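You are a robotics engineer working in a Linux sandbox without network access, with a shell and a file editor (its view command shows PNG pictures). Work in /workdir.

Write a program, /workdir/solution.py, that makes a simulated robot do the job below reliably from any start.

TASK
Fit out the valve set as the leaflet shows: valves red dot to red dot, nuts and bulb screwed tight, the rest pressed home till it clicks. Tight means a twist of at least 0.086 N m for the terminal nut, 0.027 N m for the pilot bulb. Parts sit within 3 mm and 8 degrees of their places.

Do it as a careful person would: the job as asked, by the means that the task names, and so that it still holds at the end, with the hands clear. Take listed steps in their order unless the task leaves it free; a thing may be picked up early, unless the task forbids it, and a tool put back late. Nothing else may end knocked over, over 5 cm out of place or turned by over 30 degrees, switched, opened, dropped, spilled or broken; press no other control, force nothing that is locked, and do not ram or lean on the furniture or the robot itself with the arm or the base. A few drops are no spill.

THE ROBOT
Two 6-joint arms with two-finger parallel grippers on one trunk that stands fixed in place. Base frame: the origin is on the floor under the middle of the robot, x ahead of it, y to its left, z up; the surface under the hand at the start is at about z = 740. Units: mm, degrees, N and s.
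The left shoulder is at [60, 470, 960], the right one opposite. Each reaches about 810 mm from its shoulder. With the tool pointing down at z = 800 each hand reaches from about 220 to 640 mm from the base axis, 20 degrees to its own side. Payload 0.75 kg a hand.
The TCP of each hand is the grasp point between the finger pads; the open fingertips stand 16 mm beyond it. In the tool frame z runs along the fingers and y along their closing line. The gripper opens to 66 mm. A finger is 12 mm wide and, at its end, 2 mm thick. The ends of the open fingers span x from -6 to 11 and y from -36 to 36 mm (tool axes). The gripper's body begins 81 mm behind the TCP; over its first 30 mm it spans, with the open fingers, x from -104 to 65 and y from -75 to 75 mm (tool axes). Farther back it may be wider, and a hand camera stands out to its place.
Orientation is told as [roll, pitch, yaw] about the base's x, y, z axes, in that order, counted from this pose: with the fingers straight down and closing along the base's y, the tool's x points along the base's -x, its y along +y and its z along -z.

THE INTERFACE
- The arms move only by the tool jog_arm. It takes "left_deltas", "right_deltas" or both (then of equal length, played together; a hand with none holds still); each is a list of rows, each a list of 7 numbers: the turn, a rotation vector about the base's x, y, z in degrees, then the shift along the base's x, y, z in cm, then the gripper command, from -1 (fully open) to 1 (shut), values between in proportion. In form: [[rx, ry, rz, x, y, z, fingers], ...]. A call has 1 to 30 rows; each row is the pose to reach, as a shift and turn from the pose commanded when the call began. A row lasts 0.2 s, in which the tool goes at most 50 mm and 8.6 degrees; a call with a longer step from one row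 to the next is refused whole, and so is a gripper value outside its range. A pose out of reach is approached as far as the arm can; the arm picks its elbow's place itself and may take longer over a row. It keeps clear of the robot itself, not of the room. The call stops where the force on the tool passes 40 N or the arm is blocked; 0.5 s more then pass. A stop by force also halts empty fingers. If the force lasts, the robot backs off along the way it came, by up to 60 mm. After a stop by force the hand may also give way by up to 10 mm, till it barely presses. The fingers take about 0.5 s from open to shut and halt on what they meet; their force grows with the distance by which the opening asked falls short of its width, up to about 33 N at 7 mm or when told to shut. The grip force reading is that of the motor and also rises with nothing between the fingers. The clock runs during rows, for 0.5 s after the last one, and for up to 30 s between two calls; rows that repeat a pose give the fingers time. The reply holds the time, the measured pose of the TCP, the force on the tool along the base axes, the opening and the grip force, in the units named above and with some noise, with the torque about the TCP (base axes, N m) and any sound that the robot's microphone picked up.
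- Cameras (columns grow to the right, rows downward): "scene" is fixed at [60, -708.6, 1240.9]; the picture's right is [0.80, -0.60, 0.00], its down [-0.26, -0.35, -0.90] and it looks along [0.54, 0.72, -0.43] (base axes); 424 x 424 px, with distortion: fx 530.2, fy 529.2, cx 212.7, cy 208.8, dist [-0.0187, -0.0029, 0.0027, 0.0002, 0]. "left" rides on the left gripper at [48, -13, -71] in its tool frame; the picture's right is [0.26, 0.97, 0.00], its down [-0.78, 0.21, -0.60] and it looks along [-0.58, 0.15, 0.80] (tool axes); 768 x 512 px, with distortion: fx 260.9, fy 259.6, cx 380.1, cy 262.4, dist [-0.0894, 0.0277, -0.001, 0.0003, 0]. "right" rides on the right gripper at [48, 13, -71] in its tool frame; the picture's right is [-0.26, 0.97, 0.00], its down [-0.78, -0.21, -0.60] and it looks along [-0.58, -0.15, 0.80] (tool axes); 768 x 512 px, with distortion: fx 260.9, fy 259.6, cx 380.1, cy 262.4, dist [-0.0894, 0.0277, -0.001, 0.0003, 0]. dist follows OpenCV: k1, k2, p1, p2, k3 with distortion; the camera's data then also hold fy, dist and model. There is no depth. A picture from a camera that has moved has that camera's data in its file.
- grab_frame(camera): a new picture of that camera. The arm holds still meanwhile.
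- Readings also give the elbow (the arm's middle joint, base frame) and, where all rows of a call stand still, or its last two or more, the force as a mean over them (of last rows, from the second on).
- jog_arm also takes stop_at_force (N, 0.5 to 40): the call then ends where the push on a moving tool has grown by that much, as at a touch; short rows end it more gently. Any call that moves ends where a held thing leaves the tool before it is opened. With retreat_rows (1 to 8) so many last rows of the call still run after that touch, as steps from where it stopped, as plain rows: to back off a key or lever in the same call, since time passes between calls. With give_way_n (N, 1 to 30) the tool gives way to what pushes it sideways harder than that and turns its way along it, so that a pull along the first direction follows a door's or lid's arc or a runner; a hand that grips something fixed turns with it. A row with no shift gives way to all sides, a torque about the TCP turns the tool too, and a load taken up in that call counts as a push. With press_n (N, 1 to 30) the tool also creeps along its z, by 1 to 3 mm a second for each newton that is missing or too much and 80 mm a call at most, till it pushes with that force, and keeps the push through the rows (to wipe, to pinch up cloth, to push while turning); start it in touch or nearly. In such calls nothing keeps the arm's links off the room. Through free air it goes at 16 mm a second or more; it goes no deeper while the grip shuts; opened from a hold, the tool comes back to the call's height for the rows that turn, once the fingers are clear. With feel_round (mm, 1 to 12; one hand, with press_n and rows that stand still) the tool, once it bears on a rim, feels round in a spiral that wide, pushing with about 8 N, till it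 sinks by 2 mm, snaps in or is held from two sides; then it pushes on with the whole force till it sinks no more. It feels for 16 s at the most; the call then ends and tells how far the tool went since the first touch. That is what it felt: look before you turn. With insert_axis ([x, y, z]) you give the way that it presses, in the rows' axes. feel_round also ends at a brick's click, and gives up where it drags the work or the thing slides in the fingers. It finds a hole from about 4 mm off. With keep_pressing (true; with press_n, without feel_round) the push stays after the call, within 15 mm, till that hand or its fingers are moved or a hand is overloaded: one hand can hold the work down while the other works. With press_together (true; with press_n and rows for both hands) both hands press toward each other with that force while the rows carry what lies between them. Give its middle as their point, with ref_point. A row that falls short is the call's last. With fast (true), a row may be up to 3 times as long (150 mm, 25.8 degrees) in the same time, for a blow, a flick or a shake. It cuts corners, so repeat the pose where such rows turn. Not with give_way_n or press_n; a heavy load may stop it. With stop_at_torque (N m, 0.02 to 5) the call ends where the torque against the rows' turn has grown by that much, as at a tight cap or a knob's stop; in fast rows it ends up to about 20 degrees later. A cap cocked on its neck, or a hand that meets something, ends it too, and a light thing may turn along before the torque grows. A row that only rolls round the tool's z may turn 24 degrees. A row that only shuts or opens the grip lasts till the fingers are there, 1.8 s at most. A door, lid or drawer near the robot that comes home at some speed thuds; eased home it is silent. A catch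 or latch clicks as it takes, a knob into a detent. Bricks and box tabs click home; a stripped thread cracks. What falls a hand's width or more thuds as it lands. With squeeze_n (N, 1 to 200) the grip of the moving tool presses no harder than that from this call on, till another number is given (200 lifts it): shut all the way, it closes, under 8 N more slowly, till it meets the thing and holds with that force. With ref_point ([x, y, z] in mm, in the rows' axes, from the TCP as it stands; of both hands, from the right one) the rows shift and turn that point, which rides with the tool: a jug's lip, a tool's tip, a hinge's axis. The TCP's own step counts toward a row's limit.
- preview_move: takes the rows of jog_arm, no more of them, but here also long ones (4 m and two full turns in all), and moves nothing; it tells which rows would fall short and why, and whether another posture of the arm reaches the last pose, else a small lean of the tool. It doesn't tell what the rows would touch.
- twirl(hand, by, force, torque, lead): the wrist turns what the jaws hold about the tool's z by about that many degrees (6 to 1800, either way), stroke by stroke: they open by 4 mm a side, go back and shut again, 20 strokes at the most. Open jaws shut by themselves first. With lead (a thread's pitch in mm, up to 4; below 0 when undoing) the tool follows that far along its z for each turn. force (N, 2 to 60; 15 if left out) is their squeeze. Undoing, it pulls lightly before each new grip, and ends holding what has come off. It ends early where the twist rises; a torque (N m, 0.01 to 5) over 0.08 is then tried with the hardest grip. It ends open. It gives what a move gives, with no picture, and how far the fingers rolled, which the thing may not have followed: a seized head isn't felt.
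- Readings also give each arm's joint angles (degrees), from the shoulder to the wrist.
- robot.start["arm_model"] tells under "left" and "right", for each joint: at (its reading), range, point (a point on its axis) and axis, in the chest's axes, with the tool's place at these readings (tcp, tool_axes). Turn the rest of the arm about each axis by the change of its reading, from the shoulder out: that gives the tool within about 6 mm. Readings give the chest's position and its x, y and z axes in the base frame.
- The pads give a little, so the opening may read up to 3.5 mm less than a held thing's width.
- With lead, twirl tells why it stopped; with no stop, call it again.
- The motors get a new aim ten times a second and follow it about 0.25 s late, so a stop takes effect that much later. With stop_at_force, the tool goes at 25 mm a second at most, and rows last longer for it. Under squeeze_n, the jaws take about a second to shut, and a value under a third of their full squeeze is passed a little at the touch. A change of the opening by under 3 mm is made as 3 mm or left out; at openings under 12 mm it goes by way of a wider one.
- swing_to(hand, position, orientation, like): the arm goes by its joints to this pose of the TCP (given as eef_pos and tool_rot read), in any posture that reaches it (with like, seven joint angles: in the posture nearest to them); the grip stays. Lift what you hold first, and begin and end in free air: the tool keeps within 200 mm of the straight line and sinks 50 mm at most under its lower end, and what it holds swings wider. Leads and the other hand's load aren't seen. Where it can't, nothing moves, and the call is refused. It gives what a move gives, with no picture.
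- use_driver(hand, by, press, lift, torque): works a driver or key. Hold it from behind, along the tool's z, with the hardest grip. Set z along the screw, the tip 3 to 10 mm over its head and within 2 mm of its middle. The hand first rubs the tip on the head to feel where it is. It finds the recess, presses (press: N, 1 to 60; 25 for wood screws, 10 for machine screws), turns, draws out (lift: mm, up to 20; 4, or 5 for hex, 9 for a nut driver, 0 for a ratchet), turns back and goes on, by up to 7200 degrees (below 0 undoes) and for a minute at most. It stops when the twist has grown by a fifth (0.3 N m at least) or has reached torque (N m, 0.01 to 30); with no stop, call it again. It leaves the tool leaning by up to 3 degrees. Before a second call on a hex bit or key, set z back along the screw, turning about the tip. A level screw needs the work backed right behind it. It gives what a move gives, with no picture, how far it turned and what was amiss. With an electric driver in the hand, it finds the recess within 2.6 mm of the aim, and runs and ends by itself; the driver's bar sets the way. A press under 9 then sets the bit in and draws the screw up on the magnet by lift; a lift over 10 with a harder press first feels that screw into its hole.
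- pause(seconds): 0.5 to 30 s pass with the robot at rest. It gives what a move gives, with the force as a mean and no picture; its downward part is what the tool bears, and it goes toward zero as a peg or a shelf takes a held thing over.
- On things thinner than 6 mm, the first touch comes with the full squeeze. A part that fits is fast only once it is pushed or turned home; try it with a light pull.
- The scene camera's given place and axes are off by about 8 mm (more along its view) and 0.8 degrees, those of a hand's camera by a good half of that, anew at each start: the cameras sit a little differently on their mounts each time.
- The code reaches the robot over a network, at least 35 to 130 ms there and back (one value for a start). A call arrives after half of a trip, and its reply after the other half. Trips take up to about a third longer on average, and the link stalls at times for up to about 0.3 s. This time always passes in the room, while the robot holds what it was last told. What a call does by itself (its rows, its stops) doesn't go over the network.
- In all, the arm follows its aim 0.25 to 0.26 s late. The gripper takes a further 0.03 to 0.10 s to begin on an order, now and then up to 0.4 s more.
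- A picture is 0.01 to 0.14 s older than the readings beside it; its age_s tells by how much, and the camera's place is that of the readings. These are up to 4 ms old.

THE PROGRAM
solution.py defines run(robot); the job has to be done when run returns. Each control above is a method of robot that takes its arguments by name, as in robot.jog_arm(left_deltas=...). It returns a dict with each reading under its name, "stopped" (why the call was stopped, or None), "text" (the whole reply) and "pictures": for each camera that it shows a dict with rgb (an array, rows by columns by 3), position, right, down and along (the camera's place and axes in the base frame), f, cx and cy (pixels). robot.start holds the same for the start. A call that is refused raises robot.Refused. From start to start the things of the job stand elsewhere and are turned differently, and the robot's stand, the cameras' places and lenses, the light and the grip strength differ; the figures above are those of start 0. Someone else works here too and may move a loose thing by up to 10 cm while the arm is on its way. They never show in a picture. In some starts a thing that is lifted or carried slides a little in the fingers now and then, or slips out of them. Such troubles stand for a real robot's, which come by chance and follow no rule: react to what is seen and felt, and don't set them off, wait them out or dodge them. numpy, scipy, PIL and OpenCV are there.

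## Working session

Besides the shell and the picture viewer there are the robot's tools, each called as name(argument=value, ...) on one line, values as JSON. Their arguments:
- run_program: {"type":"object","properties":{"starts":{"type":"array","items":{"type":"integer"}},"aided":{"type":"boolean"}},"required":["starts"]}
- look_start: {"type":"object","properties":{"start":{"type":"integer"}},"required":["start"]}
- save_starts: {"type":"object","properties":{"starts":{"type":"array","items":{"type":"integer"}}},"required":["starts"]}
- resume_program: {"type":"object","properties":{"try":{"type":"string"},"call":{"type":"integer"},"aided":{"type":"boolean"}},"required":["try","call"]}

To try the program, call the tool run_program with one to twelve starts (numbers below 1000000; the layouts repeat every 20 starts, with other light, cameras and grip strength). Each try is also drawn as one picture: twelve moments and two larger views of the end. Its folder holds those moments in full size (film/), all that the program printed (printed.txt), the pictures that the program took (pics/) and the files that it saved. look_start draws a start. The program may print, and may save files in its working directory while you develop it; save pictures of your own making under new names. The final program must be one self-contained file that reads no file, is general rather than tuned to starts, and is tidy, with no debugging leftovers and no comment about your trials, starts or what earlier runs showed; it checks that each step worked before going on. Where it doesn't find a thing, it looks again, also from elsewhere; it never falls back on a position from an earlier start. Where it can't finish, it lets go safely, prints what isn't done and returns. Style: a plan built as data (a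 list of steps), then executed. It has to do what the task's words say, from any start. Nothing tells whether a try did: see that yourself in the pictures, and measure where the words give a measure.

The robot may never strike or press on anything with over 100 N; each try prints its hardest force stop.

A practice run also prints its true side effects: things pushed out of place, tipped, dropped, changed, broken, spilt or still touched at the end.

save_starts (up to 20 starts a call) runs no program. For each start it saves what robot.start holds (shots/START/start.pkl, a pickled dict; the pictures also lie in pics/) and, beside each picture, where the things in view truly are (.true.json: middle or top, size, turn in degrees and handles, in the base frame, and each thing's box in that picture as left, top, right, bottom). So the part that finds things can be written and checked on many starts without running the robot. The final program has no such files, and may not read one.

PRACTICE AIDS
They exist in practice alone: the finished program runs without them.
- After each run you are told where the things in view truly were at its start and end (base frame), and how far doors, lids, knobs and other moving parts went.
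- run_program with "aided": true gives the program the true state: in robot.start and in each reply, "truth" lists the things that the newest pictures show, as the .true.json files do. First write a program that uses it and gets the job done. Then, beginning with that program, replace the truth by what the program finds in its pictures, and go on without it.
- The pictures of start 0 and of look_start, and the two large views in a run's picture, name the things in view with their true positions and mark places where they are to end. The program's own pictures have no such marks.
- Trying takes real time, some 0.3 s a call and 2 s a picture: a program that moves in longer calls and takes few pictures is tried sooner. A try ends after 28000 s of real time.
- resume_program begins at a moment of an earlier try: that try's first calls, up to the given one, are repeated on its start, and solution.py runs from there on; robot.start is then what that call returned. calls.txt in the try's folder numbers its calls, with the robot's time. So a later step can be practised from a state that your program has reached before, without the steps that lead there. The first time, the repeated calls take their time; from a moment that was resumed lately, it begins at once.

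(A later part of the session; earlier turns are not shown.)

View /workdir/v.png

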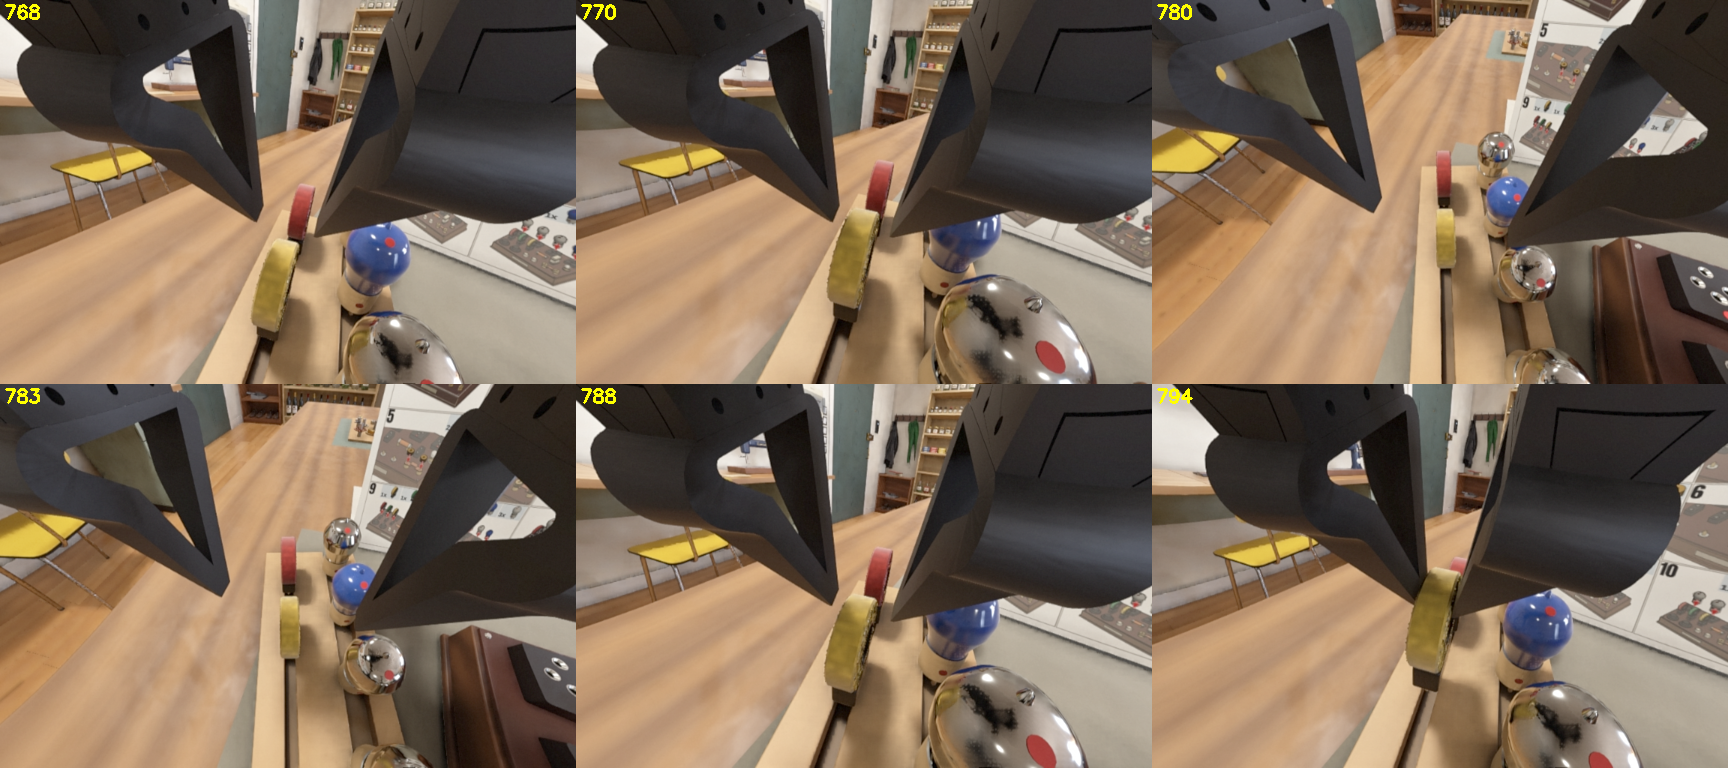

